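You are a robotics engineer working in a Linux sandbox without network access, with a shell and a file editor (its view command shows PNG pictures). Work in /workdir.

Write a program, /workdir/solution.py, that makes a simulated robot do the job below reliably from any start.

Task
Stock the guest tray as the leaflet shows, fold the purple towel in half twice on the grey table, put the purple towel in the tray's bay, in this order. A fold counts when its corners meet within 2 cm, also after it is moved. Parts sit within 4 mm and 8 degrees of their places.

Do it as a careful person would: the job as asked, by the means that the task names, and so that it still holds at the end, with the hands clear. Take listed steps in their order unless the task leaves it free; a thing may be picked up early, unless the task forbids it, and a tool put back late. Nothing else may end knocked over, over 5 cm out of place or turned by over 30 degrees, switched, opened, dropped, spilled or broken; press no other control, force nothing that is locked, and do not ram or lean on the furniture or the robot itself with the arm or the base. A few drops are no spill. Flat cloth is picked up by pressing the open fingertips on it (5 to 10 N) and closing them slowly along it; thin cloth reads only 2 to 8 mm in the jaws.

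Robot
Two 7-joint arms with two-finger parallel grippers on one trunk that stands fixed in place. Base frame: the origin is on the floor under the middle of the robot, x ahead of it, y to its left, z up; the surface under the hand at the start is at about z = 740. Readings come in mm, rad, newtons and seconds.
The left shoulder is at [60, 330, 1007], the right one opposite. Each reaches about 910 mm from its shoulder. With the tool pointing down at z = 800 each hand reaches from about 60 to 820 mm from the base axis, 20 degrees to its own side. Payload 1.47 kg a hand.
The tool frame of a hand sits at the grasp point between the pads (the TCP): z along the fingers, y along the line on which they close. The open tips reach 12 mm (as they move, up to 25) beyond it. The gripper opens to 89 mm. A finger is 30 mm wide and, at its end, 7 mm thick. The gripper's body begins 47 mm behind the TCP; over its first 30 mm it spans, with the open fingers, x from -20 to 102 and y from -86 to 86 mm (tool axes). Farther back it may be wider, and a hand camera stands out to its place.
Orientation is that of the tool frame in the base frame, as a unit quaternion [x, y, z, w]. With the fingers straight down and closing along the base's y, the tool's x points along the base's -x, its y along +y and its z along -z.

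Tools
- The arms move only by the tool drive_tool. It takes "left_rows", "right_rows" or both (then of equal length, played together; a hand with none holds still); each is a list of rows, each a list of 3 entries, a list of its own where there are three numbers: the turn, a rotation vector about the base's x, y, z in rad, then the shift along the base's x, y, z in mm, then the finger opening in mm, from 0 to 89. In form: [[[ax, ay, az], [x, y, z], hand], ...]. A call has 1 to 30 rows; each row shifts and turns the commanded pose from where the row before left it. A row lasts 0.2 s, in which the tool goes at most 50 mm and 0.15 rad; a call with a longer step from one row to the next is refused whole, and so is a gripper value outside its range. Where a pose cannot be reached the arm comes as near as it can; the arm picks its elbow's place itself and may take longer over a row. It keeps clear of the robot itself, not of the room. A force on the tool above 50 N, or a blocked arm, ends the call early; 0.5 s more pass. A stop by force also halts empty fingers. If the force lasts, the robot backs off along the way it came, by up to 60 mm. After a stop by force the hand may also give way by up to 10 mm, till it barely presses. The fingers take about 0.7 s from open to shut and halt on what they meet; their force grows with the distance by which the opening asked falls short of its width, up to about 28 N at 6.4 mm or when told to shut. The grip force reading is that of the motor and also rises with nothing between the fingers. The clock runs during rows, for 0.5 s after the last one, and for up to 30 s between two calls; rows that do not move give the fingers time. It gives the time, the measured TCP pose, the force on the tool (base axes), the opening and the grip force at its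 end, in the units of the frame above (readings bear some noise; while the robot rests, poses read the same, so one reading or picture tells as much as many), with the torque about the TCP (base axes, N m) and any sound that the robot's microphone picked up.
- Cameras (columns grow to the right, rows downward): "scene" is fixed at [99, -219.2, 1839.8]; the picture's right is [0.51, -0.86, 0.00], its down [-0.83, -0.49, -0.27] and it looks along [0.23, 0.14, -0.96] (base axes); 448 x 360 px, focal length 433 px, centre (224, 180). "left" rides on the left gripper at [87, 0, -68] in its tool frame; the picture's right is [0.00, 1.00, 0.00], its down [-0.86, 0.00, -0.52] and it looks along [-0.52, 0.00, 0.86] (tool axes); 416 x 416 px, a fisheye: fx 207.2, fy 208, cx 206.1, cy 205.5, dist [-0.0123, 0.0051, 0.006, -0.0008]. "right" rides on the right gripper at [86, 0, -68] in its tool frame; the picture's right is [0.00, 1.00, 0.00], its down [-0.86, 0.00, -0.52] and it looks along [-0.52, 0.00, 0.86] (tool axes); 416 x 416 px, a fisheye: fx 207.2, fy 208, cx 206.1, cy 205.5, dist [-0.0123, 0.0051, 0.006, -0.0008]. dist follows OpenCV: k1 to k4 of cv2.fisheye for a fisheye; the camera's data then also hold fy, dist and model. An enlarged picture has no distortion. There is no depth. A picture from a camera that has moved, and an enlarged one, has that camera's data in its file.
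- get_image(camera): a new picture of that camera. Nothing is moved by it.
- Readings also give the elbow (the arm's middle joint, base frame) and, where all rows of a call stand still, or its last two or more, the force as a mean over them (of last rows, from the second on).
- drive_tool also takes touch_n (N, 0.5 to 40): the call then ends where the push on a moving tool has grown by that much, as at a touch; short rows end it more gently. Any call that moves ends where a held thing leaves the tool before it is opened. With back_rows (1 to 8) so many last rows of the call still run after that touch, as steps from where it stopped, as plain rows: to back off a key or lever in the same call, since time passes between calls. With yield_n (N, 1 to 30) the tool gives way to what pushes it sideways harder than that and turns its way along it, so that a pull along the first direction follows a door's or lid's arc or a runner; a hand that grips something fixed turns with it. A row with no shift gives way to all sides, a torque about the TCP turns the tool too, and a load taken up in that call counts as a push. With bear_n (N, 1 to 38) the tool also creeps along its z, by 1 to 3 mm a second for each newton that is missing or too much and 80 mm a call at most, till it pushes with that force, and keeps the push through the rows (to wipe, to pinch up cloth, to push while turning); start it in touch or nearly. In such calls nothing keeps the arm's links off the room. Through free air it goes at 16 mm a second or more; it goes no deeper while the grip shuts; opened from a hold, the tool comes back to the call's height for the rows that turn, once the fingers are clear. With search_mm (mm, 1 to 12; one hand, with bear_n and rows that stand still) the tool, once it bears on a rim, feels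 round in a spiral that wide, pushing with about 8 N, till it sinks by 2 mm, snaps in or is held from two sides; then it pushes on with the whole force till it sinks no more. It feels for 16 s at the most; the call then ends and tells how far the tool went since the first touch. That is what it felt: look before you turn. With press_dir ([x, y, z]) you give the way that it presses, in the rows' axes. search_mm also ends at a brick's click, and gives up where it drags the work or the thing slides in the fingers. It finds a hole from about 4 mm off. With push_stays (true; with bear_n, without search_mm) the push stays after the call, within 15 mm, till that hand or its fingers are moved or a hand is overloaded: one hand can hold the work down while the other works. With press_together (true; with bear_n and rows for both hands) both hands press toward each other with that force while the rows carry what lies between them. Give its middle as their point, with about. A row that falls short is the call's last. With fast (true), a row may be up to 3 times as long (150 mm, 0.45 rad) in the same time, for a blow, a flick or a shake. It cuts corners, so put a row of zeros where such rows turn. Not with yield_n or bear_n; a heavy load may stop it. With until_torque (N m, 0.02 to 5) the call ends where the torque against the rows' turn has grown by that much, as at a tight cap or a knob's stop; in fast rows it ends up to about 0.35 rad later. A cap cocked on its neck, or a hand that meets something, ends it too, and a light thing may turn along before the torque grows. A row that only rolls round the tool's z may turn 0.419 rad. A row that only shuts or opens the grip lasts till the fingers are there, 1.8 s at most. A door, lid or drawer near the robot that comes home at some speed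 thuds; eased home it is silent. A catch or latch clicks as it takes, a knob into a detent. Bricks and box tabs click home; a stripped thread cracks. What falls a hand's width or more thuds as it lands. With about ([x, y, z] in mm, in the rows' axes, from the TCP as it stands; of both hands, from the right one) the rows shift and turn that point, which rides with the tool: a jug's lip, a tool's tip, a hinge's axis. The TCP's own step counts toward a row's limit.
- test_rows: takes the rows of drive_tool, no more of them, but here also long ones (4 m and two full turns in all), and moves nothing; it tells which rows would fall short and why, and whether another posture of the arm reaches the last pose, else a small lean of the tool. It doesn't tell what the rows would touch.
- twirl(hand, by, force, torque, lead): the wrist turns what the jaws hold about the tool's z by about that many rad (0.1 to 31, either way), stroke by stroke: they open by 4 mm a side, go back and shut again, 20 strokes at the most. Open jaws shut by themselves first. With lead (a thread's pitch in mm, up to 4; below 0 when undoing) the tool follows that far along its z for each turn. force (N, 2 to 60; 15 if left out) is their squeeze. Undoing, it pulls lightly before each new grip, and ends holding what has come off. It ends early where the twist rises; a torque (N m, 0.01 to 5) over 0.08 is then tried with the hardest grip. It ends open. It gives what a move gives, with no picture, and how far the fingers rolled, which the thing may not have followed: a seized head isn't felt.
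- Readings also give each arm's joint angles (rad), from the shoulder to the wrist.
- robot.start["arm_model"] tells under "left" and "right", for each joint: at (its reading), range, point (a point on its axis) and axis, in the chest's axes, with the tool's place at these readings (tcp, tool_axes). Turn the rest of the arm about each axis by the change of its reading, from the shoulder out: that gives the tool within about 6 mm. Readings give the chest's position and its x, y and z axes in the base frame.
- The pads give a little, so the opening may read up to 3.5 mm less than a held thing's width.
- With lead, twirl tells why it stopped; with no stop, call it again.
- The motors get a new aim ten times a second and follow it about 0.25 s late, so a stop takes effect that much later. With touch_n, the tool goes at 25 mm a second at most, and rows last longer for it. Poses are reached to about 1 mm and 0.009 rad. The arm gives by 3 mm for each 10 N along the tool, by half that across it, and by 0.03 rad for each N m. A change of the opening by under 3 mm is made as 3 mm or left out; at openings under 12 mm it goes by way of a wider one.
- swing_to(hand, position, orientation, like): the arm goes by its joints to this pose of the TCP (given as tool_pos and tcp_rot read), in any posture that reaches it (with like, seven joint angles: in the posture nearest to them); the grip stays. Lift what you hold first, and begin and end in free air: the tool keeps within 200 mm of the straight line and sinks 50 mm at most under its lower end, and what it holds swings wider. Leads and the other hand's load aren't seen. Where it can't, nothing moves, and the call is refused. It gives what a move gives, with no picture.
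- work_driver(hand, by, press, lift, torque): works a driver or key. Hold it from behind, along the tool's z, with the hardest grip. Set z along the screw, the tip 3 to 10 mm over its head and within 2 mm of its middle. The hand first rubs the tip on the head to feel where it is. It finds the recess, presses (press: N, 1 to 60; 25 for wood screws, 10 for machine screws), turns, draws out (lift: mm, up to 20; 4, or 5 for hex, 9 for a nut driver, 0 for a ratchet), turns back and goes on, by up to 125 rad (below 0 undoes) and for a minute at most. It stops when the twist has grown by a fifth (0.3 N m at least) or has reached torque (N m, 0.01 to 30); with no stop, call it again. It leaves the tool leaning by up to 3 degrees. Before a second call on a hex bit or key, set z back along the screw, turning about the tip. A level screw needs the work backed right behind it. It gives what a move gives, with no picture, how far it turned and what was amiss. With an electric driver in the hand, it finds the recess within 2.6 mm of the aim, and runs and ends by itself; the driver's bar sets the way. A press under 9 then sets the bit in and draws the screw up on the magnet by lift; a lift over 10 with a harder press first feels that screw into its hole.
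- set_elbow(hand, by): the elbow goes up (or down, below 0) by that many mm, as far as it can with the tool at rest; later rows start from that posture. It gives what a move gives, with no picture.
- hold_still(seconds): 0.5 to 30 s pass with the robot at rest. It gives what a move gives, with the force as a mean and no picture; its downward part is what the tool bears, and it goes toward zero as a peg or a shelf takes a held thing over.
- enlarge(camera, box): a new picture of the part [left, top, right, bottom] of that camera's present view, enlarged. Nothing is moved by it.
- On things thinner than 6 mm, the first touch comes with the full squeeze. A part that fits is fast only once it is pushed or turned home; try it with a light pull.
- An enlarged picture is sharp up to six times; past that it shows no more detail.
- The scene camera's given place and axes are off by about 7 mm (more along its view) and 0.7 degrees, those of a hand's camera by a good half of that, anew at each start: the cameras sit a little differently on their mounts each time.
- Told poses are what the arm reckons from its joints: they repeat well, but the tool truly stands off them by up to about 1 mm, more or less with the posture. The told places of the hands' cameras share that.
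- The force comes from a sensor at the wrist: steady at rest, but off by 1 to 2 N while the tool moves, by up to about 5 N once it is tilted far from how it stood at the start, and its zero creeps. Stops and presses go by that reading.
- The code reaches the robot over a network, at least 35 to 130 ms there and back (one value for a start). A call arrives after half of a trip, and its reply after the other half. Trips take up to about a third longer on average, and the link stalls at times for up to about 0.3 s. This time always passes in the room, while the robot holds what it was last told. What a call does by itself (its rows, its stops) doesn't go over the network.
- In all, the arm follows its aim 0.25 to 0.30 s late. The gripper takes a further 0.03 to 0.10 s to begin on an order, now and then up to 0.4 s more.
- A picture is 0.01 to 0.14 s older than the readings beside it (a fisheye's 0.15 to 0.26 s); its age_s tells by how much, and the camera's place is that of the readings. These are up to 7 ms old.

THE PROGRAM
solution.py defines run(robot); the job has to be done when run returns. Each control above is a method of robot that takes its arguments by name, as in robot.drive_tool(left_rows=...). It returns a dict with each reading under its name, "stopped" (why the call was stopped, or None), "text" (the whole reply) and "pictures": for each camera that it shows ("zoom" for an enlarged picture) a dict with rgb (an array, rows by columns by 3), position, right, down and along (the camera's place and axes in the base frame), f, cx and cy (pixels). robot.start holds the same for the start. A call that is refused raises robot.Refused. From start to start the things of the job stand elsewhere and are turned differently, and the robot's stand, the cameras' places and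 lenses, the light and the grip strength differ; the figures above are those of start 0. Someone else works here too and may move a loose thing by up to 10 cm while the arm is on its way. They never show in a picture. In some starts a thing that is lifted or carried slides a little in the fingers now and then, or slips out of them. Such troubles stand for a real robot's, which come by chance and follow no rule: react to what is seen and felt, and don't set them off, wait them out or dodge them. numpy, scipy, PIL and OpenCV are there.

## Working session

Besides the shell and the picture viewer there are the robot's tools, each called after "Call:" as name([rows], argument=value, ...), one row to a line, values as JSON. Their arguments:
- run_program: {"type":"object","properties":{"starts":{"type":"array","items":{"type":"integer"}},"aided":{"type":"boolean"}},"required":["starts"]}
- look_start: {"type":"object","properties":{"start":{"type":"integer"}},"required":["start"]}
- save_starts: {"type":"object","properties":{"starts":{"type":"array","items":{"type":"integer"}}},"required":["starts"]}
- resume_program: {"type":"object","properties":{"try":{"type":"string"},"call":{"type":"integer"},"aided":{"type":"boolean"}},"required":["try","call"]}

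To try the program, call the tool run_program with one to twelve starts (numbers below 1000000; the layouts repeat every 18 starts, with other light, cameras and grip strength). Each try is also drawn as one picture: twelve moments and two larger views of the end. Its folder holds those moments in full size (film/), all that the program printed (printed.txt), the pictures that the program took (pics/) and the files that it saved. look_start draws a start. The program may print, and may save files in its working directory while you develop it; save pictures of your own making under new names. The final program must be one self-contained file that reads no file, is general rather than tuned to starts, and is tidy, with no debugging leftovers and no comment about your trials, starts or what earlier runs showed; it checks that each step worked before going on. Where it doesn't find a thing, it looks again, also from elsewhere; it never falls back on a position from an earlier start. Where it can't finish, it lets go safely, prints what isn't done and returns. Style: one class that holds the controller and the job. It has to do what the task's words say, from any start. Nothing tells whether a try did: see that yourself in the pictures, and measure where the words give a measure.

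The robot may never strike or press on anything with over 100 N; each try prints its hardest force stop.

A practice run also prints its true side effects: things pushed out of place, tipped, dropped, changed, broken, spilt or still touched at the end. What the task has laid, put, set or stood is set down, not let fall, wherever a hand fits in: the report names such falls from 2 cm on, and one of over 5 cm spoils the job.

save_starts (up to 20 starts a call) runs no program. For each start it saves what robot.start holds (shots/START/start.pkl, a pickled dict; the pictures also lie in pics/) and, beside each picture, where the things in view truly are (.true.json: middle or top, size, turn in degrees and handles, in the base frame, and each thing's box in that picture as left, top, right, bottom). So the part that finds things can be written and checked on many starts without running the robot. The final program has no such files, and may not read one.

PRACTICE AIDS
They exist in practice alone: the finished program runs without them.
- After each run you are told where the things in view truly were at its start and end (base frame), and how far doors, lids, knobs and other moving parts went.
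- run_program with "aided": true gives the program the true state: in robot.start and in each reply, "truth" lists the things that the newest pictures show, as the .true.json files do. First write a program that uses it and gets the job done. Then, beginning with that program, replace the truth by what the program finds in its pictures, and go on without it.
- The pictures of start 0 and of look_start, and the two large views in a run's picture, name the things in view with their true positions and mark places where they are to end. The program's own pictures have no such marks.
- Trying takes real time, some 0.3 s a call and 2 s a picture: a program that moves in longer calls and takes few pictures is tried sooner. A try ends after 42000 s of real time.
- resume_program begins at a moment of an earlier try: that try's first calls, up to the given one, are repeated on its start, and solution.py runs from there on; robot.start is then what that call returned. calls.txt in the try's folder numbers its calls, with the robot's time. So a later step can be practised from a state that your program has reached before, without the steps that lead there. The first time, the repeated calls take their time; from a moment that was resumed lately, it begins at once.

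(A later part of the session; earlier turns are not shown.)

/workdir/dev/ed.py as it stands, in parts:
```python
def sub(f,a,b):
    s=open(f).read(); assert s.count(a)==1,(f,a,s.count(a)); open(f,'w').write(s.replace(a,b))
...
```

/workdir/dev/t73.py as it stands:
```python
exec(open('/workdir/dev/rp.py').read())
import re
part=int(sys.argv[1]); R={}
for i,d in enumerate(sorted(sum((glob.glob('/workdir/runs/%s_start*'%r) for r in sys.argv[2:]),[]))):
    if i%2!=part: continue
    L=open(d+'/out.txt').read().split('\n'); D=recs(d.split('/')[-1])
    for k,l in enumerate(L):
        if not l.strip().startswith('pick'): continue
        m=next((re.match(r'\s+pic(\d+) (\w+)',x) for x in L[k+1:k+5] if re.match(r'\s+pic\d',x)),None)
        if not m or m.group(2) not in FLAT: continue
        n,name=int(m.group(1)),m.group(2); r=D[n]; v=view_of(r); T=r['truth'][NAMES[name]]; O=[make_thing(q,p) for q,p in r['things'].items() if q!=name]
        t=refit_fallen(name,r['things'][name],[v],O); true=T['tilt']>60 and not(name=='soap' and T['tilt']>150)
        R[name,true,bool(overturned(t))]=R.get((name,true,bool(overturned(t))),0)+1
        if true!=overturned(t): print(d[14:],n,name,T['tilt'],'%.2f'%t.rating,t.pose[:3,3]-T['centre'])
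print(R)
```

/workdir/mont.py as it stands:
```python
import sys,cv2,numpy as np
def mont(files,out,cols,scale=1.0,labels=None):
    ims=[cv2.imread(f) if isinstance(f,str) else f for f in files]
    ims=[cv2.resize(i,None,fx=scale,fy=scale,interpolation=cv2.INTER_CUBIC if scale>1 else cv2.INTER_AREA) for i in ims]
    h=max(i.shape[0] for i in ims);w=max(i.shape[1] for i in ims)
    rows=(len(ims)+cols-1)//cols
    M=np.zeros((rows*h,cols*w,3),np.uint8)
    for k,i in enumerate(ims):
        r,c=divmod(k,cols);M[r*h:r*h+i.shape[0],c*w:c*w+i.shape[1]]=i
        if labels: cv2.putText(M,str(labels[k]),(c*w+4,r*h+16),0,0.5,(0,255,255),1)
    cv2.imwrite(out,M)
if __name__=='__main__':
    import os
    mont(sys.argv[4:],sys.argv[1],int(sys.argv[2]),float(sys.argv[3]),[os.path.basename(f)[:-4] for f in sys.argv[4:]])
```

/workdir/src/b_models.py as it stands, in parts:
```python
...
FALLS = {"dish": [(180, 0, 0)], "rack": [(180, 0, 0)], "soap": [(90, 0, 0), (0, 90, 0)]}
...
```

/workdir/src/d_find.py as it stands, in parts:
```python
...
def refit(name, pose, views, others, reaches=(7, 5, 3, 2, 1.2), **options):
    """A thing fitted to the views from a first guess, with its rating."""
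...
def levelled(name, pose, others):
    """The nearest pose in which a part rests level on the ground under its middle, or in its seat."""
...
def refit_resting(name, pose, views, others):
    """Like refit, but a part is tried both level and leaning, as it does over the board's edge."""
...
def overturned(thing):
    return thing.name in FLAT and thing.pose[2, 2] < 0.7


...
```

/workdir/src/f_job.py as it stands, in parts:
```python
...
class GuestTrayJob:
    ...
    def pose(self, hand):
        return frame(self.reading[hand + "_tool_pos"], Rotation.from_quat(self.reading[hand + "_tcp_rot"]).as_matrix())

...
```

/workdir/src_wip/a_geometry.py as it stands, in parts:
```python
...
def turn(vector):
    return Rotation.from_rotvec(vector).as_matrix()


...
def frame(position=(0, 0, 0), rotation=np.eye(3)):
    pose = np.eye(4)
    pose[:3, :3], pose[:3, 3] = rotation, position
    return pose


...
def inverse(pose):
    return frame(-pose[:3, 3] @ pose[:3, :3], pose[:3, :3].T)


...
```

```bash
cd /workdir && cat src/f_job.py | sed -n 1,345p
```

```text
# --------------------------------------------------------------------------------------------- job

# Words by which the reasons for a stop are told apart.
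TOUCH, SLIP, ANY = "as much as was asked", "left the tool", ""


class GuestTrayJob:
    """Controls the robot and does the job. A step that goes wrong raises RuntimeError."""

    def __init__(self, robot):
        self.robot = robot
        self.reading = dict(robot.start)
        self.openings = dict.fromkeys(HANDS, 89.0)
        self.cameras = {hand: SimpleNamespace(correction=np.eye(4), grey=None, lens=None) for hand in HANDS}
        self.things = {}
        self.seats = {}
        self.seated = set()
        self.brink = None
        self.load = None
        self.failed_takes = []
        self.detours = dict.fromkeys(PARTS, 0)
        self.slides = dict.fromkeys(THICKNESS, 0)
        self.troubles = (RuntimeError, robot.Refused)

    def work(self):
        steps = [("look over the table", self.prepare), ("stock the tray", self.stock_tray),
                 ("fold the towel", self.fold_towel), ("put the towel in the bay", self.stow_towel)]
        try:
            while steps:
                steps[0][1]()
                steps.pop(0)
        except self.troubles as trouble:
            print(f"Not done: {', '.join(name for name, _ in steps)} ({trouble}).")
        for hand in HANDS:
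            try:
                self.let_go(hand)
                self.park(hand)
            except self.troubles as trouble:
                print(f"The {hand} hand is not parked ({trouble}).")

    # ------------------------------------------------------------------------------------- moving

    def pose(self, hand):
        return frame(self.reading[hand + "_tool_pos"], Rotation.from_quat(self.reading[hand + "_tcp_rot"]).as_matrix())

    def width(self, hand):
        return self.reading[hand + "_gripper_width"]

    def is_at(self, hand, pose, slack=4):
        return close_to(self.pose(hand), pose, slack)

    def rows(self, paths, opening=None, step=45, swing=0.14):
        """Rows that lead the tools together through their lists of poses."""
        rows, last = {hand: [] for hand in paths}, {hand: self.pose(hand) for hand in paths}
        for index, poses in enumerate(zip(*paths.values())):
            moves = [(turn_between(last[hand], pose), (pose - last[hand])[:3, 3]) for hand, pose in zip(paths, poses)]
            count = 1 + int((np.linalg.norm(moves, axis=2) / [swing, step]).max())
            for hand, pose, move in zip(paths, poses, moves):
                grip = self.openings[hand] if opening is None else opening[index] if np.ndim(opening) else opening
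                rows[hand] += [[*(np.array(move) / count).tolist(), float(grip)]] * count
                last[hand] = pose
        return rows

    def drive(self, paths, opening=None, step=45, awaited=TOUCH, **options):
        """Play paths; tells whether an awaited stop, such as a touch, ended them."""
        rows = self.rows(paths, opening, step)
        for first in range(0, len(next(iter(rows.values()))), 30):
            chunks = {hand: each[first:first + 30] for hand, each in rows.items()}
            self.reading = self.robot.drive_tool(**{hand + "_rows": each for hand, each in chunks.items()}, **options)
            self.openings.update({hand: each[-1][2] for hand, each in chunks.items()})
            if self.reading["stopped"]:
                if awaited in self.reading["stopped"]:
                    return True
                raise RuntimeError(self.reading["stopped"])
        return False

    def set_grip(self, hand, opening):
        self.drive({hand: [self.pose(hand)] * 2}, opening)

    def swing(self, hand, pose):
        """Go to a pose in free air by the joints, into the arm's handiest posture."""
        start = self.robot.start
        chest = frame(start["chest position"], np.transpose(start["chest axes"]))
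        angles = solve_joints(start["arm_model"][hand], chest, pose, handy_joints(hand, pose))
        self.reading = self.robot.swing_to(hand=hand, position=pose[:3, 3].tolist(), like=angles.tolist(),
                                           orientation=Rotation.from_matrix(pose[:3, :3]).as_quat().tolist())
        if self.reading["stopped"]:
            raise RuntimeError(self.reading["stopped"])

    def cross(self, hand, pose):
        """Swing to a pose; if no way to it is found, to one above it, or in two goes."""
        higher, halfway = (shifted(each, UP * 40) for each in (pose, glide(hand, self.pose(hand), pose, 2)[0]))
        for stops in ([pose], [higher], [halfway, higher]):
            with suppress(self.robot.Refused):
                for stop in stops:
                    self.swing(hand, stop)
                return
        raise RuntimeError(f"the {hand} arm finds no way across")

    def travel(self, hand, end, opening=None, slack=4):
        """Go to a pose, passing over everything unless it is close by.

        The left arm crosses by its joints, which keeps its elbow off the wall; the right one only if it must.
        """
        load = self.load if self.load and self.load.hand == hand else None
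        landing = [shifted(end, UP * 6), end, end]
        if self.is_at(hand, end, max(25, slack)):
            self.drive({hand: landing}, opening)
        elif hand == "right":
            self.drive({hand: route(hand, self.pose(hand), end, load)[:-1] + landing}, opening)
        if not self.is_at(hand, end, slack):
            self.drive({hand: [raised(self.pose(hand), load, 50)]}, opening)
            self.cross(hand, raised(end, load, 50))
            self.drive({hand: landing})
        if not self.is_at(hand, end, slack):
            raise RuntimeError(f"the {hand} arm falls short")

    def station(self, x, y, angle, z):
        """A pose above the table, with room left between the arm and the wall."""
        limit = self.things["walls"].pose[1, 3] - 130 if "walls" in self.things else 300
        return pointing_down((x, min(y, limit), z), np.radians(angle))

    def park(self, hand):
        pose = self.station(*PARKING[hand], 1040)
        if not self.is_at(hand, pose, 30):
            self.travel(hand, pose, 89)

    def use(self, hand):
        """Get the other hand out of this one's way."""
        self.park(HANDS[hand == "left"])

    def let_go(self, hand):
        """Set down what a hand still holds, open it and lift it clear."""
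        if self.openings[hand] < self.width(hand) - 2:
            pose = self.pose(hand)
            self.drive({hand: [shifted(pose, UP * min(0, TABLE + 27 - pose[2, 3]))]}, step=3, awaited=ANY, touch_n=3)
            self.set_grip(hand, min(89, self.width(hand) + 12))
        if self.load and self.load.hand == hand:
            name, below, self.load = self.load.name, self.pose(hand) @ self.load.hold, None
            if name in PARTS:
                self.things[name].pose = levelled(name, below, self.others(name))
        self.drive({hand: [raised(self.pose(hand))]}, step=25)

    def can_do(self, plan, poses, margin=0):
        """Whether the arm reaches some poses in turn and keeps off the leaflet, the walls and the other hand."""
        path, last = [], self.pose(plan.hand)
        for pose in poses:
            path, last = path + route(plan.hand, last, pose, plan), pose
        points = np.concatenate([np.r_[outward(pose, gripper_points(50)), forearm_points(pose)] for pose in path])
        rows = self.rows({plan.hand: path}, step=999, swing=9)[plan.hand]
        other = self.pose(HANDS[plan.hand == "left"])
        return (gaps(points, [self.things["leaflet"], self.things["walls"]]).min() > -margin
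                and np.linalg.norm((points - other[:3, 3])[:, :2], axis=1).min() > 70 - margin
                and "every row is in reach" in self.robot.test_rows(**{plan.hand + "_rows": rows})["text"])

    # ------------------------------------------------------------------------------------ looking

    def look(self, hand, thing=None, margin=15):
        """A wide view from a hand, or one enlarged round a thing."""
        camera, tool = self.cameras[hand], self.pose(hand)
        if thing is None:
            reply = self.robot.get_image(camera=hand)
        else:
            pixels = project(SimpleNamespace(**{**vars(camera.lens), "tool": tool}),
                             outward(thing.pose, box_corners(thing.shape.half + [margin, margin, 0])))
            half = np.clip(np.ptp(pixels, axis=0).max() / 2, 36, 150)
            middle = np.clip((pixels.min(0) + pixels.max(0)) / 2, half, len(camera.lens.room) - half)
            reply = self.robot.enlarge(camera=hand, box=[int(edge) for edge in (*(middle - half), *(middle + half))])
        view = make_view(next(iter(reply["pictures"].values())), camera, tool, self.width(hand))
        camera.lens = camera.lens or view
        if self.load and self.load.name == "bundle":
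            view.room *= cv2.dilate(colour_map(view, "towel"), np.ones((9, 9))) < 0.5
        return view

    def others(self, name):
        return [thing for thing in self.things.values() if thing.name != name]

    def note(self, thing):
        """Take note of where a thing is; what sits in the tray goes with it, or is struck off if it has left."""
        if thing.name == "tray" and self.seated:
            move = thing.pose @ inverse(self.things["tray"].pose)
            for name in self.seated:
                self.things[name].pose = move @ self.things[name].pose
        if thing.name in self.seated and not self.sits(thing):
            self.seated.remove(thing.name)
        self.things[thing.name] = thing

    def survey(self):
        """Wide views of the whole table, by hand."""
        views = {hand: [] for hand in HANDS}
        for stations in zip(*SURVEY.values()):
            for hand, station in zip(HANDS, stations):
                self.travel(hand, self.station(*station, 935), 89, 10)
            for hand in HANDS:
                views[hand].append(self.look(hand))
        return views

    def look_around(self, hand, place, close=()):
        """Wide views of a place from three sides, and enlarged ones of some things."""
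        offset = place[:2] - SHOULDERS[hand][:2]
        x, y = SHOULDERS[hand][:2] + unit(offset) * np.clip(np.linalg.norm(offset), 300, 600)
        views = []
        for swivel in np.array([80, 0, -80]) * (1 if posture(hand, self.pose(hand))[1] > 0 else -1):
            pose = self.station(min(x, 500), y, np.degrees(heading(offset)) + swivel, 950)
            self.travel(hand, raised(pose, self.load), None if self.load else 89, 50)
            views += [self.look(hand, thing) for thing in (None, *close)]
        return views

    def search(self, name, hand):
        """Find a thing again: round where it was, and if that leaves doubt all over the table."""
        pose, others = self.things[name].pose, self.others(name)
        hints = [pose, self.seat(name)] if name in self.seats else [pose]
        if not self.load and abs(pose[1, 3] - 20) > 130:
            hand = "left" if pose[1, 3] > 0 else "right"
        self.use(hand)
        views = self.look_around(hand, pose[:3, 3])
        thing = find(name, views, (pose[:2, 3], 170), others, hints)
        if thing.rating < PLAIN and not self.load:
            thing = best_of([thing, find(name, sum(self.survey().values(), []), TABLE_ZONE, others, hints)])
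        elif name in PARTS and not beside(self.things["tray"], thing.pose[:3, 3], 0):
            self.measure_tray(hand, "tray", views, SURE)
        if thing.rating < SURE:
            raise RuntimeError(f"the {name} is not to be seen")
        self.note(thing)

    def prepare(self):
        """Bring the arms into a handy posture, true the cameras and find everything."""
        self.cross("right", pointing_down((400, -380, 1000), 0))
        self.cross("left", pointing_down((400, 290, 1000), -np.pi / 2))
        self.note(find_walls([self.look("left")]))
        views = self.survey()
        for hand in HANDS:
            calibrate_on_fingers(views[hand])
        everywhere = views["left"] + views["right"]
        self.note(find_walls(views["left"]))
        for name in ("tray", *ROUND, "soap", "dish", "rack", "board"):
            hand, zone = ("right", TRAY_ZONE) if name == "tray" else ("left", PARTS_ZONE)
            thing = find(name, views[hand], zone, self.others(name))
            if thing.rating < SURE:
                thing = best_of([thing, find(name, everywhere, TABLE_ZONE, self.others(name))])
            self.note(thing)
            if thing.rating < SURE:
                self.search(name, hand)
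            if name == "tray":
                self.note(find_leaflet(everywhere, self.things["tray"]))
        for hand, names in (("right", ["tray"]), ("left", [*ROUND, "soap", "rack"])):
            fit([self.things[name] for name in names], views[hand], list(self.things.values()), (2, 1.5, 1),
                LEVEL_DOUBT if hand == "right" else FREE_DOUBT, camera=self.cameras[hand])
        self.brink = find_brink(everywhere)
        self.seats = find_seats(self.things["tray"], views["right"])
        self.note(find_towel(everywhere, 6) or make_thing("towel", frame([*TABLE_ZONE[0], TABLE])))
        for name in PARTS:
            thing = refit_resting(name, self.things[name].pose, views["left"], self.others(name))
            if thing.rating > SURE:
                self.note(thing)

    # ----------------------------------------------------------------------------------- stocking

    def stock_tray(self):
        for lenience in (1.1, 1.2, LENIENCE):
            for name in PARTS:
                self.stock(name)
            self.inspect(lenience)
            if self.seated == set(PARTS):
                return
        raise RuntimeError(f"out of place: {', '.join(set(PARTS) - self.seated)}")

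    def stock(self, name):
        """Bring a part into its seat, by way of a free spot where the right hand can't do it at once."""
        last, hand, moving, lost = "it does not sit right", "right", name, False
        for attempt in range(11):
            plan = None
            try:
                if lost:
                    self.let_go(hand)
                    self.search(moving, hand)
                if name in self.seated or self.sits(self.things[name], min(1 + attempt / 15, LENIENCE)):
                    return self.seated.add(name)
                moving, lost = name, False
                plan = self.plan(name, True) or self.plan_room(name)
                hand, moving = plan.hand, plan.name
                if self.pick(plan):
                    if not (plan.direct and self.put(True)):
                        self.put(False)
                        self.detours[moving] += 1
                    self.check(hand, moving)
            except self.troubles as trouble:
                if lost and "not to be seen" in str(last):
                    raise
                last, lost = trouble, True
                self.failed_takes += [plan.take] if plan else []
        if lost or name not in self.seated:
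            raise RuntimeError(f"the {name} is not in its place: {last}")

    def inspect(self, lenience=LENIENCE):
        """Look at the stocked tray from three sides, strike off what has left its seat and give the views."""
        self.use("right")
        views = self.look_around("right", self.things["tray"].pose[:3, 3], [self.things["soap"]])
        tray = refit("tray", self.things["tray"].pose, views, self.others("tray"))
        if tray.rating > SURE:
            self.note(tray)
        else:
            self.search("tray", "right")
        for name in ("soap", *ROUND):
            thing = refit_expected(name, self.seat(name), views, self.others(name), [np.eye(4)])
            if thing.rating < SURE or not self.sits(thing, lenience):
                self.search(name, "right")
        return views

    def seat(self, name):
        return self.things["tray"].pose @ self.seats[name]

    def sits(self, thing, lenience=1.0):
        return (misfit(thing.name, thing.pose, self.seat(thing.name)) <= lenience * PLAY[thing.name]).all()

    def plan(self, name, to_seat, shunned=()):
        """The best way to take a part and to set it down in its seat or at a free spot, or None."""
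        others, shunned = self.others(name), [*shunned, (self.things[name].pose, 50)]
        takes = [take for hand in HANDS for take in takings(hand, self.things[name], others, self.failed_takes)[:10]]
        plans = [plan for take in takes if to_seat and take.hand == "right"
                 for plan in placings(take, self.seat(name), others, True)[:2]]
        spots, seat = free_spots(self.things[name], others, shunned), self.seat(name)[:3, 3]
        # A detour does not spare the arm the way to the seat, and each further one is less likely to help.
        detour = min(strain("right", pointing_down(seat, bearing("right", seat))), 10) + 6 * self.detours[name]
        for spot in spots or [None]:
            if spot is not None:
                plans += [plan for take in takes for plan in placings(take, spot, others, False)[:1]]
            for plan in sorted(plans, key=lambda plan: plan.cost + detour * (not plan.direct))[:20]:
                self.use(plan.hand)
                if self.can_do(plan, [plan.take, plan.put]):
                    plan.spots = spots
                    return plan
            plans = []
        return None

    def plan_room(self, name):
        """A plan to move away a loose part that keeps the hands from another."""
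        thing = self.things[name]
        apart = {other: np.linalg.norm((self.things[other].pose - thing.pose)[:2, 3])
                 for other in set(PARTS) - self.seated - {name}}
        for other in sorted(apart, key=apart.get):
            plan = apart[other] < 140 and self.plan(other, False, [(thing.pose, 150)])
            if plan:
```

```bash
cd /workdir && cat src/f_job.py | sed -n 345,690p
```

```text
            if plan:
                return plan
        raise RuntimeError("no way to take it")

    def pick(self, plan):
        """Take a part after a close look; tells whether it still lay as the plan supposed."""
        hand, name = plan.hand, plan.name
        self.travel(hand, shifted(backed(plan.take, 20), UP * 40), plan.width + plan.slack)
        before = self.things[name]
        thing = refit_fallen(name, before.pose, [self.look(hand, before)], self.others(name))
        if thing.rating < SURE:
            raise RuntimeError(f"the {name} is gone")
        self.note(thing)
        take = nearest_turn(name, thing.pose, before.pose) @ inverse(plan.hold)
        if (misfit(name, thing.pose, before.pose) > (6, 6, 0.14)).any():
            return False
        self.drive({hand: [shifted(backed(take, 20), UP * 20)]})
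        if self.drive({hand: [backed(take, 20), take]}, step=4, touch_n=5) and not self.is_at(hand, take):
            raise RuntimeError(f"the fingers met something at the {name}")
        self.set_grip(hand, plan.width - 10)
        if not self.feels(plan):
            raise RuntimeError(f"the {name} is not between the fingers")
        self.load, self.seated = plan, self.seated - {name}
        self.drive({hand: [shifted(self.pose(hand), UP * 25)]}, step=12)
        return True

    def feels(self, plan):
        """Whether the shut jaws read the width of the part that they should hold."""
        return abs(self.width(plan.hand) - plan.width + 1) <= 4

    def measure_load(self, with_tray):
        """See how the held part sits in the fingers and, from the same place, where the tray is."""
        load, tool = self.load, self.pose(self.load.hand)
        expected = make_thing(load.name, tool @ load.hold)
        views = [self.look(load.hand, expected, 25)]
        thing = refit_held(load.name, expected.pose, views, self.others(load.name), tool)
        if thing.rating < SURE and not self.feels(load):
            raise RuntimeError(f"the {load.name} has left the hand")
        self.note(thing if thing.rating > SURE else expected)
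        load.hold = inverse(tool) @ self.things[load.name].pose
        if with_tray:
            self.measure_tray(load.hand, "deck", views)

    def measure_tray(self, hand, outline, views, plain=0.5):
        """See from here where the tray is; if that is in doubt, look from elsewhere too."""
        here, views = self.pose(hand), views + [self.look(hand)]
        seen = refit(outline, self.things["tray"].pose, views, self.others("tray"))
        # A mere glimpse can confirm the tray's place, but not correct it.
        glimpse = seen.rating * seen.seen < 140
        if seen.rating < plain or glimpse and not close_to(seen.pose, self.things["tray"].pose, 4):
            self.search("tray", hand)
            self.travel(hand, here)
            seen = refit(outline, self.things["tray"].pose, views, self.others("tray"))
        if seen.rating > plain and not glimpse:
            self.note(SimpleNamespace(**{**vars(self.things["tray"]), "pose": seen.pose, "rating": seen.rating}))

    def put(self, direct):
        """Lower the held part into its seat, or else at a free spot; tells whether it went down."""
        load, name, hand = self.load, self.load.name, self.load.hand
        entry = 18 if direct and name in ("rack", *ROUND) else 6
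        for _ in range(6):
            load.take, others = self.pose(hand), self.others(name)
            places = [self.seat(name)] if direct else load.spots
            plan = next((plan for place in places for plan in placings(load, place, others, direct)[:6]
                         if self.can_do(plan, [plan.put], 12)), None)
            if not plan:
                break
            self.travel(hand, shifted(plan.put, UP * (entry + 14)))
            self.measure_load(direct)
            goal = nearest_turn(name, self.seat(name) if direct else plan.goal, self.things[name].pose)
            sideways, _, angle = misfit(name, self.things[name].pose, goal)
            if sideways < 5 and angle < 0.12 and self.lower(goal, entry, direct):
                return True
        if not direct:
            raise RuntimeError(f"no room to set the {name} down")
        return False

    def lower(self, goal, entry, direct):
        """Lower the held part to a goal until it touches, and let go if it is down."""
        load, hand = self.load, self.load.hand
        put = goal @ inverse(load.hold)
        tips = outward(put, gripper_points(round(load.width)))[:, 2].min()
        drop = max(0, TABLE + TIP_FLOOR.get(load.name, 0) * direct - tips)
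        limit = put[2, 3] + drop + (3 if direct and load.name == "dish" else 7)
        snug = direct and load.name in ("dish", *ROUND)
        for nudge in NUDGES if snug else NUDGES[:1]:
            aim = shifted(put, turn(UP * heading(put[:3, 1])) @ nudge)
            above, below = shifted(aim, UP * (entry + 5)), shifted(aim, UP * (drop or -2 - 4 * (not direct)))
            for _ in range(2):
                if not self.is_at(hand, above, 0.8):
                    self.drive({hand: [above, above]}, step=10)
            self.drive({hand: [below]}, step=1.5, touch_n=3.5)
            if snug and self.pose(hand)[2, 3] > limit:
                self.drive({hand: [shifted(below, -UP * 2)]}, step=1, touch_n=7)
            if self.pose(hand)[2, 3] <= limit:
                break
            self.drive({hand: [above]}, step=10)
        else:
            return False
        self.set_grip(hand, load.width + load.slack / 2)
        self.load, self.things[load.name].pose = None, goal
        self.seated |= {load.name} if direct else set()
        self.drive({hand: [backed(self.pose(hand), 20), shifted(backed(self.pose(hand), 20), UP * 40)]}, step=15)
        return True

    def check(self, hand, name):
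        """Look at a part that was set down, and at the tray if it is to sit there."""
        self.set_grip(hand, 89)
        if overturned(self.things[name]):
            return self.search(name, hand)
        views = [self.look(hand, self.things[name], 25)]
        if name in self.seated:
            self.measure_tray(hand, "deck", views)
        pose = self.things[name].pose
        tilts = [pose @ frame(UP * 4, turn(lean)) @ inverse(pose)
                 for lean in ([0, 0, 0], [0.2, 0, 0], [-0.2, 0, 0], [0, 0.15, 0], [0, -0.15, 0])]
        thing = refit_expected(name, pose, views, self.others(name), tilts)
        if thing.rating < SURE:
            raise RuntimeError(f"the {name} is not where it was set down")
        self.note(thing)

    # -------------------------------------------------------------------------------------- towel

    def look_at_towel(self):
        """Find the towel from both sides, and tell how many times it is folded."""
        for _ in range(3):
            pose = self.things["towel"].pose
            x, y = np.clip(pose[:2, 3], (340, -250), (500, 200))
            for hand, side in sorted(zip(HANDS, (1, -1)), key=lambda pair: pair[1] * (self.pose(pair[0])[1, 3] - y)):
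                self.travel(hand, self.station(x, y + 105 * side, 90 * side, 935), 89, 30)
            views = [self.look(hand) for hand in HANDS]
            towel = find_towel(views, 5) or find_towel(sum(self.survey().values(), []), 5)
            if not towel:
                raise RuntimeError("the towel is not to be seen")
            shares = towel.size / (2 * SHAPES["towel"].half[:2])
            folds = int((shares < 0.75).sum())
            towel = find_towel(views, 5 + 4 * folds) or towel
            for near, view in enumerate(views):
                side = find_towel([view], 5 + 4 * folds)
                if side and np.linalg.norm(side.corners[near] - towel.corners[near]) < 18:
                    towel.corners[near] = side.corners[near]
            if folds:
                # Its white stripe may lie along the crease, so the middle is reckoned from the near edge.
                towel.pose[:2, 3] = (towel.corners[:2].mean(0) + towel.pose[:3, 0] * SHAPES["towel"].half[0] / 2)[:2]
            self.note(towel)
            if np.linalg.norm((towel.pose - pose)[:2, 3]) < 40:
                break
        return folds

    def fold_towel(self):
        last = "it does not lie right"
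        for _ in range(12):
            try:
                folds = self.look_at_towel()
                if folds == 2:
                    if np.abs(self.things["towel"].size - FOLDED_SIZE).max() > 15:
                        print("Not done well: the towel is folded twice, but its corners do not meet.")
                    return
                (self.fold_left if folds else self.fold_near)()
            except self.troubles as trouble:
                last = trouble
                for hand in HANDS:
                    self.let_go(hand)
        raise RuntimeError(f"the towel is not folded: {last}")

    def slide_towel(self, spot, layers):
        """Press lightly on the towel and slide it to a spot with more room, if there is one; tells whether it did."""
        towel, others, opening = self.things["towel"], self.others("towel"), 50 if layers == 1 else 0
        if spot is None or self.slides[layers] >= 3:
            return False
        self.slides[layers] += 1
        way = inward(towel.pose, spot[:3, 3])[:2]
        lead = way / max(15, np.abs(way).max()) * (towel.size / 2 - 60)
        point = outward(towel.pose, [*lead, min(THICKNESS[layers], 22) + fingertip(opening)])
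        move = spot @ inverse(towel.pose)
        options = [(hand, pointing_down(point, yaw)) for hand in HANDS for yaw in np.arange(4) * np.pi / 2]
        hand, start = min(options, key=lambda option: 3 * (layers > 1 and option[0] == "left") + sum(
            strain(option[0], pose) + crowding(pose, opening, others) for pose in (option[1], move @ option[1])))
        self.use(hand)
        self.travel(hand, start, opening)
        self.drive({hand: [start] * 5 + [move @ start] * 2}, step=8, bear_n=4)
        self.drive({hand: [shifted(self.pose(hand), UP * 40)]}, step=20)
        towel.pose = spot
        return True

    def make_room(self, tool, opening, layers):
        """Slide the folded towel if the right hand lacks room at a pose on it; tells whether it did."""
        spot = room_spot(self.things["towel"], tool, opening, self.others("towel"), self.brink)
        return self.slide_towel(spot, layers)

    def fingertip_place(self, hand, direction):
        """Where the fingertip is that is foremost along a direction."""
        pose, width = self.pose(hand), self.width(hand)
        return outward(pose, [0, np.sign(pose[:3, 1] @ direction) * width / 2, fingertip(width)])

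    def pinch(self, grips, direction, opening, lean, layers):
        """Press on the towel with one finger, and sweep a ridge up against it with the other, along a direction.

        grips gives for each hand the first finger's place and its camera's side.
        """
        openings = [opening] * 7 + closing(opening)
        paths = {hand: [pinching(at_height(place, THICKNESS[layers]), direction, side, lean, max(each, 8))
                        for each in openings] for hand, (place, side) in grips.items()}
        self.approach({hand: path[0] for hand, path in paths.items()}, opening, layers)
        self.drive(paths, openings, bear_n=7)
        self.check_hold(grips, layers)

    def scoop(self, hand, place, direction, side):
        """Press on the folded towel with one finger, and sweep its corners up with the other along the table."""
        start = pinching(at_height(place, THICKNESS[4]), direction, side, 0.12, SCOOP_OPENING)
        self.approach({hand: start}, SCOOP_OPENING, 4)
        self.drive({hand: [start] * 10}, bear_n=9, push_stays=True)
        tip = self.fingertip_place(hand, direction)
        openings = [SCOOP_OPENING] * 4 + closing(SCOOP_OPENING)
        leans = np.arcsin(np.clip(tip[2] - TABLE - 2, 8, 20) / np.maximum(openings, 60))
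        self.drive({hand: [pinching(tip, direction, side, lean, max(each, 8)) for lean, each in zip(leans, openings)]},
                   openings, bear_n=9)
        self.check_hold([hand], 4)

    def approach(self, poses, opening, layers):
        """Bring the open fingers down to the towel, and see that it still lies where it did."""
        for hand, pose in poses.items():
            self.travel(hand, shifted(pose, UP * 50), opening)
        self.drive({hand: [pose] * 2 for hand, pose in poses.items()}, step=20)
        views = [self.look(hand) for hand in poses]
        if towel_misfit(self.things["towel"], views, THICKNESS[layers] + 5) > {1: 160, 2: 100, 4: 300}[layers]:
            raise RuntimeError("the towel has moved")

    def check_hold(self, hands, layers):
        if min(self.width(hand) for hand in hands) < HELD[layers]:
            raise RuntimeError("the towel is not between the fingers")

    def release(self, sides, direction, lean, opening, floor, comb=28):
        """Open the jaws back from their foremost fingers, above a floor, and comb the held edge over with those."""
        paths = {}
        openings = np.arange(opening, max(self.width(hand) for hand in sides) + 3, -5.5)[::-1]
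        for hand, side in sides.items():
            tip = self.fingertip_place(hand, direction)
            paths[hand] = [pinching([*tip[:2], max(tip[2], TABLE + floor + (each + 7) * np.sin(lean))],
                                    direction, side, lean, each) for each in openings]
        if self.drive(paths, openings, awaited=SLIP):
            self.drive({hand: path[-1:] * 3 for hand, path in paths.items()}, opening, step=15)
        self.drive({hand: [shifted(path[-1], UP * up - direction * comb) for up in (2, 90)]
                    for hand, path in paths.items()}, step=20)

    def turn_over(self, ends, direction, leans, rise):
        """Lead the pinched edge in an arc to where each hand's end and camera's side are given."""
        paths = {}
        for hand, (end, side) in ends.items():
            start = backed(self.pose(hand), -fingertip(0))[:3, 3]
            paths[hand] = [pinching(start + (end - start) * (1 - np.cos(angle)) / 2 + UP * rise * np.sin(angle),
                                    direction, side, np.interp(angle, (0, np.pi), leans))
                           for angle in np.linspace(0, np.pi, 11)[1:]]
        # The last stretch is a call of its own, so that the elbows can make way for it.
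        for stretch in (slice(8), slice(8, None)):
            self.drive({hand: path[stretch] for hand, path in paths.items()}, step=30)

    def fold_near(self):
        """Lay the far edge on the near one with both hands, unless room has to be made for that first."""
        towel = self.things["towel"]
        if self.slide_towel(towel_spot(towel, self.others("towel"), self.brink), 1):
            return
        axes, ahead, grips, ends = towel.pose[:3, :3], towel.pose[:3, 0], {}, {}
        for hand, side, near, far in zip(HANDS, (-1, 1), towel.corners, towel.corners[::-1]):
            grips[hand] = (far + axes @ NEAR_FOLD[hand][0], side)
            ends[hand] = (at_height(near + axes @ NEAR_FOLD[hand][1], 17), side)
        self.pinch(grips, -ahead, 45, 0, 1)
        self.turn_over(ends, -ahead, (0, -0.1), 95)
        self.check_hold(HANDS, 1)
        self.release({"left": 1, "right": -1}, ahead, 0.1, 47, 7)
        towel.pose = shifted(towel.pose, -ahead * towel.size[0] / 4)

    def fold_left(self):
        """Lay the right edge on the left one, unless room has to be made for that first."""
        towel, hand = self.things["towel"], "right"
        near_left, near_right = towel.corners[:2]
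        left = unit(near_left - near_right)
        axes = np.c_[np.cross(left, UP), left, UP]
        place, end = near_right + axes @ LEFT_FOLD[0], near_left + axes @ LEFT_FOLD[1]
        if self.make_room(pinching(at_height(place, 6), left, -1, 0.1, 60), 60, 2):
            return
        self.use(hand)
        self.pinch({hand: (place, -1)}, left, 60, 0.1, 2)
        self.turn_over({hand: (at_height(end, 30), -1)}, left, (0.1, -0.3), 70)
        self.check_hold([hand], 2)
        self.release({hand: 1}, -left, 0.3, 68, 14)
        towel.pose = shifted(towel.pose, left * 62)

    def stow_towel(self):
        last = "it does not lie in the bay"
        for _ in range(3):
            try:
                self.carry_towel()
            except self.troubles as trouble:
                last = trouble
                self.let_go("right")
            towel = find_towel(self.inspect(), 22)
            off = np.abs(inward(self.things["tray"].pose, towel.pose[:3, 3]) - BAY)[:2] if towel else np.inf
            if np.all(off < (45, 55)):
                self.note(towel)
                return self.stock_tray() if self.seated != set(PARTS) else None
            if np.all(off < 110):
                break
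            self.fold_towel()
        raise RuntimeError(f"the towel is not stowed: {last}")

    def carry_towel(self):
        """Scoop up the folded towel by its four corners, and trail it into the bay."""
        hand, others = "right", [thing for thing in self.others("towel") if thing.name != "tray"]
        while True:
            towel = self.things["towel"]
            place, direction = towel.corners[0] + towel.pose[:3, :3] @ SCOOP, towel.pose[:3, :3] @ DIAGONAL
            tool = pinching(at_height(place, 12), direction, -1, 0.12, SCOOP_OPENING)
            if not self.make_room(tool, SCOOP_OPENING, 4):
                break
            self.look_at_towel()

        def cost(side, way):
            path, _ = laying(self.things["tray"].pose, side, way)
            poses = [pinching(at_height(place, 30), direction, side, CARRYING_LEAN), *path]
            # Its spine should not hang over the bottles.
            return sum(strain(hand, pose) / 3 + crowding(pose, 55, others) for pose in poses) + 0.5 * way

        side, way = min(product((-1, 1), repeat=2), key=lambda option: cost(*option))
        self.use(hand)
        self.scoop(hand, place, direction, side)
        self.load = SimpleNamespace(name="bundle", hand=hand, hold=frame(UP * 100))
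        self.drive({hand: [shifted(self.pose(hand), direction * out + UP * up) for out, up in LIFTING]}, step=20)
        self.travel(hand, raised(laying(self.things["tray"].pose, side, way)[0][0], self.load))
        self.check_hold([hand], 4)
        self.measure_tray(hand, "tray", [], 0.42)
        path, direction = laying(self.things["tray"].pose, side, way)
        self.travel(hand, raised(path[0], self.load))
        self.drive({hand: path + path[-1:]}, step=15)
        self.load = None
        self.release({hand: side}, direction, 0.15, 55, 13, 0)


def run(robot):
    GuestTrayJob(robot).work()
```

```bash
cd /workdir && cat dev/rp.py && sed -n 1,60p runs/071_start136/out.txt | cut -c1-220
```

```text
import pickle,glob,sys,os,time
sys.path.insert(0,'/workdir')
from mont import mont
for f in sorted(glob.glob('/workdir/src/[a-e]_*.py')): exec(compile(open(f).read(),f,'exec'))
np.set_printoptions(precision=2,suppress=True,linewidth=170)
NAMES={'dish':'white soap dish','rack':'bamboo soap rack','soap':'orange guest soap','mug':'blue tooth mug','green':'green guest bottle','pink':'pink guest bottle','yellow':'yellow guest bottle','tray':'bamboo guest tray','board':'toiletries board'}
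def recs(run,n=999):
    f=open('/workdir/runs/%s/views.pkl'%run,'rb'); D=[]
    try:
        while len(D)<n: D.append(pickle.load(f))
    except EOFError: pass
    return D
def first(run):
    D=recs(run,13); C={h:SimpleNamespace(correction=np.eye(4),grey=None) for h in HANDS}; V={h:[] for h in HANDS}
    for i,d in enumerate(D):
        v=make_view(d['picture'],C[d['hand']],d['tool'],d['width'])
        if i: V[d['hand']].append(v)
    for h in HANDS: calibrate_on_fingers(V[h])
    return V,D[-1]['truth']
def view_of(d):
    return make_view(d['picture'],SimpleNamespace(correction=d['correction'],grey=d['grey']),d['tool'],d['width'])
def draw(v,things=(),s=1,others=(),col=(255,0,0)):
    im=np.clip(v.rgb*255,0,255).astype('u1'); im[v.room<0.5]//=2; im=cv2.resize(im,None,fx=s,fy=s,interpolation=cv2.INTER_CUBIC)
    for t in things:
        P,_=outline(t.shape,inward(t.pose,eye_pose(v)[:3,3])); P=outward(t.pose,P); P=P[in_sight(v,P,t,others)]
        for u in project(v,P)*s:
            if 0<=u[0]<im.shape[1]-1 and 0<=u[1]<im.shape[0]-1: im[int(u[1]),int(u[0])]=col
    return im[...,::-1].copy()
def crop(v,point,things=(),half=30,s=5):
    u=np.clip(project(v,np.array(point,float)),half,len(v.room)-half).astype(int); im=draw(v,things,s)
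    return im[(u[1]-half)*s:(u[1]+half)*s,(u[0]-half)*s:(u[0]+half)*s]
def show(ims,cols,s=1,labels=None): mont(ims,'/workdir/v/a.png',cols,s,labels)
CFG {}
prepare  [t0 c0 cpu0]
 swing right [t0 c0 cpu0]
 swing left [t3 c1 cpu0]
    pic0 walls [500. 564. 740.] yaw 0 r0.00 
 swing left [t6 c4 cpu1]
 swing left [t14 c10 cpu1]
 swing left [t22 c16 cpu1]
 swing left [t30 c22 cpu1]
 swing left [t39 c28 cpu1]
 swing left [t46 c34 cpu1]
    pic12 walls [500. 564. 740.] yaw 0 r0.00 
    pic12 tray [ 414.9 -435.7  740. ] yaw 74 r0.51 err [-1.1  0.3] tilt 0/0 yaw -0.5
    pic12 leaflet [ 604. -172.  740.] yaw -4 r0.00 err [5.5 1. ]
    pic12 yellow [288.1 141.3 791.5] yaw -10 r0.70 err [ 0.1 -1.7  1.5] tilt 0/0 yaw 0.0
    pic12 pink [408.2 362.  790.4] yaw 8 r0.56 err [-0.8 -1.   0.4] tilt 0/0 yaw 0.0
    pic12 green [326.9 205.6 790.6] yaw 4 r0.64 err [-0.1 -1.4  0.6] tilt 1/0 yaw 0.0
    pic12 mug [383.3 143.5 789.9] yaw 10 r0.51 err [-0.7 -1.5 -0.1] tilt 1/0 yaw 0.0
    pic12 soap [322.9 307.1 761. ] yaw 145 r0.52 err [-1.1 -1.9 -1. ] tilt 1/0 yaw -0.8
    pic12 dish [340.5 411.6 749. ] yaw 98 r0.44 err [-3.5 -0.4 -9. ] tilt 0/11 yaw -2.5
    pic12 rack [435.3 258.8 750.7] yaw 98 r0.53 err [-1.7 -1.2  0.7] tilt 18/17 yaw 0.4
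    pic12 board [349.7 258.5 740. ] yaw 90 r0.56 err [-0.3 -1.5] tilt 0/0 yaw 0.2
    pic12 towel [436.9 -33.  740. ] yaw -3 r0.95 size [350.1 246.8] err [[3, -1], [0, 1], [3, 0], [4, -2]]
    pic12 dish [342.2 411.9 749. ] yaw 98 r0.47 err [-1.8 -0.1 -9. ] tilt 0/11 yaw -1.9
    pic12 rack [435.7 258.7 750.4] yaw 98 r0.62 err [-1.3 -1.3  0.4] tilt 18/17 yaw 0.1
    pic12 soap [323.6 307.6 762. ] yaw 145 r0.54 err [-0.4 -1.4 -0. ] tilt 0/0 yaw -0.9
    pic12 yellow [287.6 142.  790. ] yaw -16 r0.79 err [-0.4 -1.   0. ] tilt 0/0 yaw 0.0
    pic12 pink [408.6 361.9 790. ] yaw 10 r0.70 err [-0.4 -1.1 -0. ] tilt 0/0 yaw 0.0
    pic12 green [326.7 206.  790. ] yaw 0 r0.77 err [-0.3 -1.  -0. ] tilt 0/0 yaw 0.0
    pic12 mug [383.6 144.  790. ] yaw 9 r0.56 err [-0.4 -1.  -0. ] tilt 0/0 yaw 0.0
    pic12 tray [ 415.7 -436.   740. ] yaw 75 r0.51 err [-0.3  0. ] tilt 0/0 yaw -0.3
    pic12 board [349.7 258.5 740. ] yaw 90 r0.56 err [-0.3 -1.5] tilt 0/0 yaw 0.2
   cam left [-1.9 -0.7  0.2] [0.8 3.2 6.2]
   cam right [-1.2 -0.9  0.5] [ 5.5  4.3 -2.2]
stock dish [t51 c39 cpu18]
   plan dish left [420.  15. 753.] cost 6.5 w56/16 lean/swivel [0.  1.4 0.  1.2]
 pick  [t74 c41 cpu19]
  swing left [t75 c42 cpu19]
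    pic13 dish [342.9 415.4 756.2] yaw 100 r0.40 err [-1.1  3.4 -1.8] tilt 7/11 yaw 0.1
   plan dish left [420.  15. 753.] cost 4.4 w56/16 lean/swivel [0.1 1.5 0.  1.5]
 pick  [t79 c46 cpu20]
    pic14 dish [344.5 414.  761.8] yaw 100 r0.38 err [0.5 2.  3.8] tilt 14/11 yaw 0.1
 swing left [t84 c49 cpu21]
   plan dish left [420.  15. 753.] cost 10.8 w56/16 lean/swivel [0.3 1.5 0.2 1.3]
 pick  [t87 c52 cpu21]
  swing left [t88 c53 cpu21]
    pic15 dish [343.7 410.6 758. ] yaw 100 r0.73 err [-0.3 -1.4  0. ] tilt 10/11 yaw 0.0
   plan dish left [420.  15. 753.] cost 5.1 w56/16 lean/swivel [0.2 1.5 0.  1.5]
 pick  [t91 c57 cpu22]
    pic16 dish [343.8 410.9 757.3] yaw 100 r0.71 err [-0.2 -1.1 -0.7] tilt 12/11 yaw -0.1
     touch False [ 0.   0.2 -0.4] [ 4.6 -0.2  1.5] F [-1.1, -0.5, -0.2]
    grip 46 -> 55.9 24N [345.5 406.9 779.4] F [-1.1, 0.1, 0.8]
 put False [t101 c63 cpu22]
  swing left [t102 c65 cpu22]
    pic17 dish [418.7  13.5 772.1] yaw 30 r0.76 err [-1.3 -0.5 -0.9] tilt 2/2 yaw -0.3
    hold change [-1.   0.4  1.6] [ 0.  -2.3 -0.1]
     servo False [ 0.4 -0.2  0.1] [-0.1  0.3  1.3] F [0.1, -0.1, -0.7]
      stop: stopped in row 10 (left hand): the force on the tool changed by as muc
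     touch True [ 0.8 -0.4  6.3] [ 0.4 -1.6  1.3] F [0.6, -0.1, 1.3]
    grip 64 -> 64.5 0N [412.6  10.5 775.3] F [0.2, -0.2, -0.1]
```

```bash
cd /workdir && sed -n 125,260p src/d_find.py
```

```text
def colour_share(thing, colour, views, others):
    """The share of a thing's visible outside that has a colour, glare and deep shade left aside."""
    hits = count = 0
    for view in views:
        points, _ = outline(thing.shape, inward(thing.pose, eye_pose(view)[:3, 3]))
        points = outward(thing.pose, points)
        points = points[in_sight(view, points, thing, others)]
        if len(points):
            inside = project(view, 0.75 * points + 0.25 * thing.pose[:3, 3])[None]
            hits += sample(colour_map(view, colour) * view.exposed, inside).sum()
            count += sample(view.exposed, inside).sum()
    return (hits + 2) / (count + 5)


def rating(thing, views, others):
    """How well a fitted thing agrees with the views; above SURE it is taken to be there."""
    share = colour_share(thing, thing.name, views, others) if thing.name in COLOURS else 1
    if thing.name == "dish":
        share = 1 - colour_share(thing, "board", views, others)
    return thing.support * min(1, share / 0.6)


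def refit(name, pose, views, others, reaches=(7, 5, 3, 2, 1.2), **options):
    """A thing fitted to the views from a first guess, with its rating."""
    thing, others = make_thing(name, pose), [other for other in others if other.name != name]
    options.setdefault("doubt", FREE_DOUBT if name in PARTS else LEVEL_DOUBT)
    fit([thing], views, others, reaches, **options)
    thing.rating = rating(thing, views, others)
    return thing


def refit_expected(name, pose, views, others, departures, **options):
    """Like refit, for a part that is expected close to a pose but may have made one of some departures."""
    expected = refit(name, pose, views, others, SHORT_REACHES, **options)
    departed = best_of(refit(name, departure @ pose, views, others, **options) for departure in departures)
    return departed if departed.rating > 1.12 * expected.rating else expected


def refit_held(name, pose, views, others, tool):
    """Like refit, for a part in the jaws, which may have slid down or tipped between them but can't have risen."""
    options = dict(doubt=(5, 0.6, 5, 0.02, 0.2, 0.02), axes=tool[:3, :3])
    slides = [tool @ frame(UP * down, turn([0, pitch, 0])) @ inverse(tool)
              for down, pitch in ((0, 0), (7, 0), (3, 0.2), (3, -0.2), (15, 0)) if down < GRIP_DEPTH.get(name, 20)]
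    thing = refit_expected(name, pose, views, others, slides, **options)
    across, _, down = (thing.pose - pose)[:3, 3] @ tool[:3, :3]
    if name in FLAT and (down < -3 or abs(across) > 7):
        return refit(name, pose, views, others, SHORT_REACHES, **options)
    return thing


def ground_height(points, things):
    """The height of the table, with the board, towel or tray on it, under each of some points."""
    heights = np.full(len(points), TABLE)
    for ground in (thing for thing in things if thing.name in GROUNDS):
        blocks = ground.shape.blocks
        over = (np.abs(inward(ground.pose, points)[:, None] - blocks[:, :3]) < blocks[:, 3:6])[..., :2].all(2)
        heights += (over * (blocks[:, 2] + blocks[:, 5])).max(1)
    return heights


def levelled(name, pose, others):
    """The nearest pose in which a part rests level on the ground under its middle, or in its seat."""
    if name == "soap" and pose[2, 2] < -0.7:
        pose = pose @ frame(rotation=turn([np.pi, 0, 0]))
    half, upmost = SHAPES[name].half, np.abs(pose[2, :3]).argmax()
    if name in ROUND and abs(pose[2, 2]) < 0.7:
        tilt, height = arc_between(pose[:3, 2], unit(pose[:3, 2] * [1, 1, 0])), half[0] - 3 * (name == "mug")
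    else:
        tilt, height = arc_between(pose[:3, upmost], UP * np.sign(pose[2, upmost])), half[upmost]
    height += ground_height(pose[None, :3, 3], others)[0]
    for tray in (thing for thing in others if thing.name == "tray" and name in FLAT):
        if np.linalg.norm((inward(tray.pose, pose[:3, 3]) - SEATS[name])[:2]) < 7:
            height = TABLE + SEATS[name][2]
    return frame([*pose[:2, 3], height], turn(tilt) @ pose[:3, :3])


def refit_resting(name, pose, views, others):
    """Like refit, but a part is tried both level and leaning, as it does over the board's edge."""
    # The rack also looks much the same one slat further on.
    steps = (0, -20, 20) if name == "rack" else (0,)
    tries = [refit(name, pose @ frame([step, 0, 0]), views, others) for step in steps]
    level = levelled(name, best_of(tries).pose, others)
    if name in FLAT:
        tries += [refit(name, level @ frame(rotation=turn(lean)), views, others)
                  for lean in ([0.22, 0, 0], [-0.22, 0, 0], [0, 0.22, 0], [0, -0.22, 0])]
    best = best_of(tries)
    resting = refit(name, level, views, others, doubt=LEVEL_DOUBT)
    if resting.rating > 0.88 * best.rating:
        return resting
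    points = outward(best.pose, surface_points(best.shape.blocks, 8))
    sunk = (ground_height(points, [other for other in others if other.name != "tray"]) - points[:, 2]).max()
    best.pose = shifted(best.pose, UP * np.clip(sunk - 1, 0, 4))
    return best


def overturned(thing):
    return thing.name in FLAT and thing.pose[2, 2] < 0.7


def refit_fallen(name, pose, views, others):
    """Like refit_resting, but a flat part is also tried on the other faces that it may have landed on."""
    tries = [refit_resting(name, pose, views, others)]
    for fall in FALLS.get(name, ()):
        face = levelled(name, tries[0].pose @ frame(rotation=turn(np.radians(fall))), others)
        tries.append(refit_resting(name, face, views, others))
    # The dish has the same silhouette either way up; only its hollow tells.
    upright = max(tries, key=lambda thing: thing.pose[2, 2])
    weight = 1.1 - 1.5 * refit("hollow", upright.pose, views, others, (1,)).rating if name == "dish" else 0.85
    return max(tries, key=lambda thing: thing.rating * (weight if overturned(thing) else 1))


def best_of(things):
    return max(things, key=lambda thing: thing.rating)


def find(name, views, zone, others, hints=()):
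    """A thing as found within a zone (middle and reach) or at one of some likely poses; see its rating."""
    if name in ROUND:
        guesses = [levelled(name, guess, others) for guess in colour_guesses(name, views, zone)]
    else:
        guesses = outline_guesses(name, views, zone, others)
    found = [refit(name, guess, views, others) for guess in guesses] or [make_thing(name, frame([*zone[0], TABLE]))]
    best = refit_resting(name, best_of(found).pose, views, others) if name in PARTS else best_of(found)
    return best_of([best, *(refit(name, hint, views, others) for hint in hints)])


def find_seats(tray, views):
    """Where the leaflet puts each part, in the tray's frame; a bottle goes into the ring of its colour."""
    def agreement(rings):
        return sum(mosaic(views, name, outward(tray.pose, circle(18, 25, *ring))[None]).mean()
                   for name, ring in zip(BOTTLES, rings))
    rings = max(permutations(RINGS), key=agreement)
    places = {**SEATS, **{name: (*ring, 48) for name, ring in zip(BOTTLES, rings)}}
    return {name: frame(place) for name, place in places.items()}
```

```bash
cd /workdir && python3 - <<'EOF'
exec(open('/workdir/dev/ed.py').read())
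sub(D,'''    for fall in FALLS.get(name, ()):
        face = levelled(name, tries[0].pose @ frame(rotation=turn(np.radians(fall))), others)
        tries.append(refit_resting(name, face, views, others))
''','''    for fall in (frame(rotation=turn(np.radians(angles))) for angles in FALLS.get(name, ())):
        fallen = refit_resting(name, levelled(name, tries[0].pose @ fall, others), views, others)
        tries += [fallen, refit(name, fallen.pose @ inverse(fall), views, others)]
''')
sub(D,'''    upright = max(tries, key=lambda thing: thing.pose[2, 2])
''','''    upright = max(tries, key=lambda thing: thing.rating - overturned(thing))
''')
EOF
sed -n 218,236p src/d_find.py; ls runs/06[3-7]*/views.pkl | wc -l; ./build.sh; time (python3 dev/t73.py 0 066 067 068 070 071 073 > /tmp/t0.txt 2>&1 & python3 dev/t73.py 1 066 067 068 070 071 073 > /tmp/t1.txt 2>&1; wait); cat /tmp/t0.txt /tmp/t1.txt
```

```text
def overturned(thing):
    return thing.name in FLAT and thing.pose[2, 2] < 0.7


def refit_fallen(name, pose, views, others):
    """Like refit_resting, but a flat part is also tried on the other faces that it may have landed on."""
    tries = [refit_resting(name, pose, views, others)]
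    for fall in (frame(rotation=turn(np.radians(angles))) for angles in FALLS.get(name, ())):
        fallen = refit_resting(name, levelled(name, tries[0].pose @ fall, others), views, others)
        tries += [fallen, refit(name, fallen.pose @ inverse(fall), views, others)]
    # The dish has the same silhouette either way up; only its hollow tells.
    upright = max(tries, key=lambda thing: thing.rating - overturned(thing))
    weight = 1.1 - 1.5 * refit("hollow", upright.pose, views, others, (1,)).rating if name == "dish" else 0.85
    return max(tries, key=lambda thing: thing.rating * (weight if overturned(thing) else 1))


def best_of(things):
37
1815 solution.py
{('dish', False, False): 62, ('rack', False, False): 54, ('soap', False, False): 50, ('rack', True, True): 1, ('dish', True, True): 2}
{('dish', False, False): 63, ('rack', False, False): 55, ('soap', False, False): 50, ('rack', True, True): 1, ('soap', True, True): 1, ('dish', True, True): 1}
real	0m56.998s
user	1m51.010s
sys	0m1.388s
```

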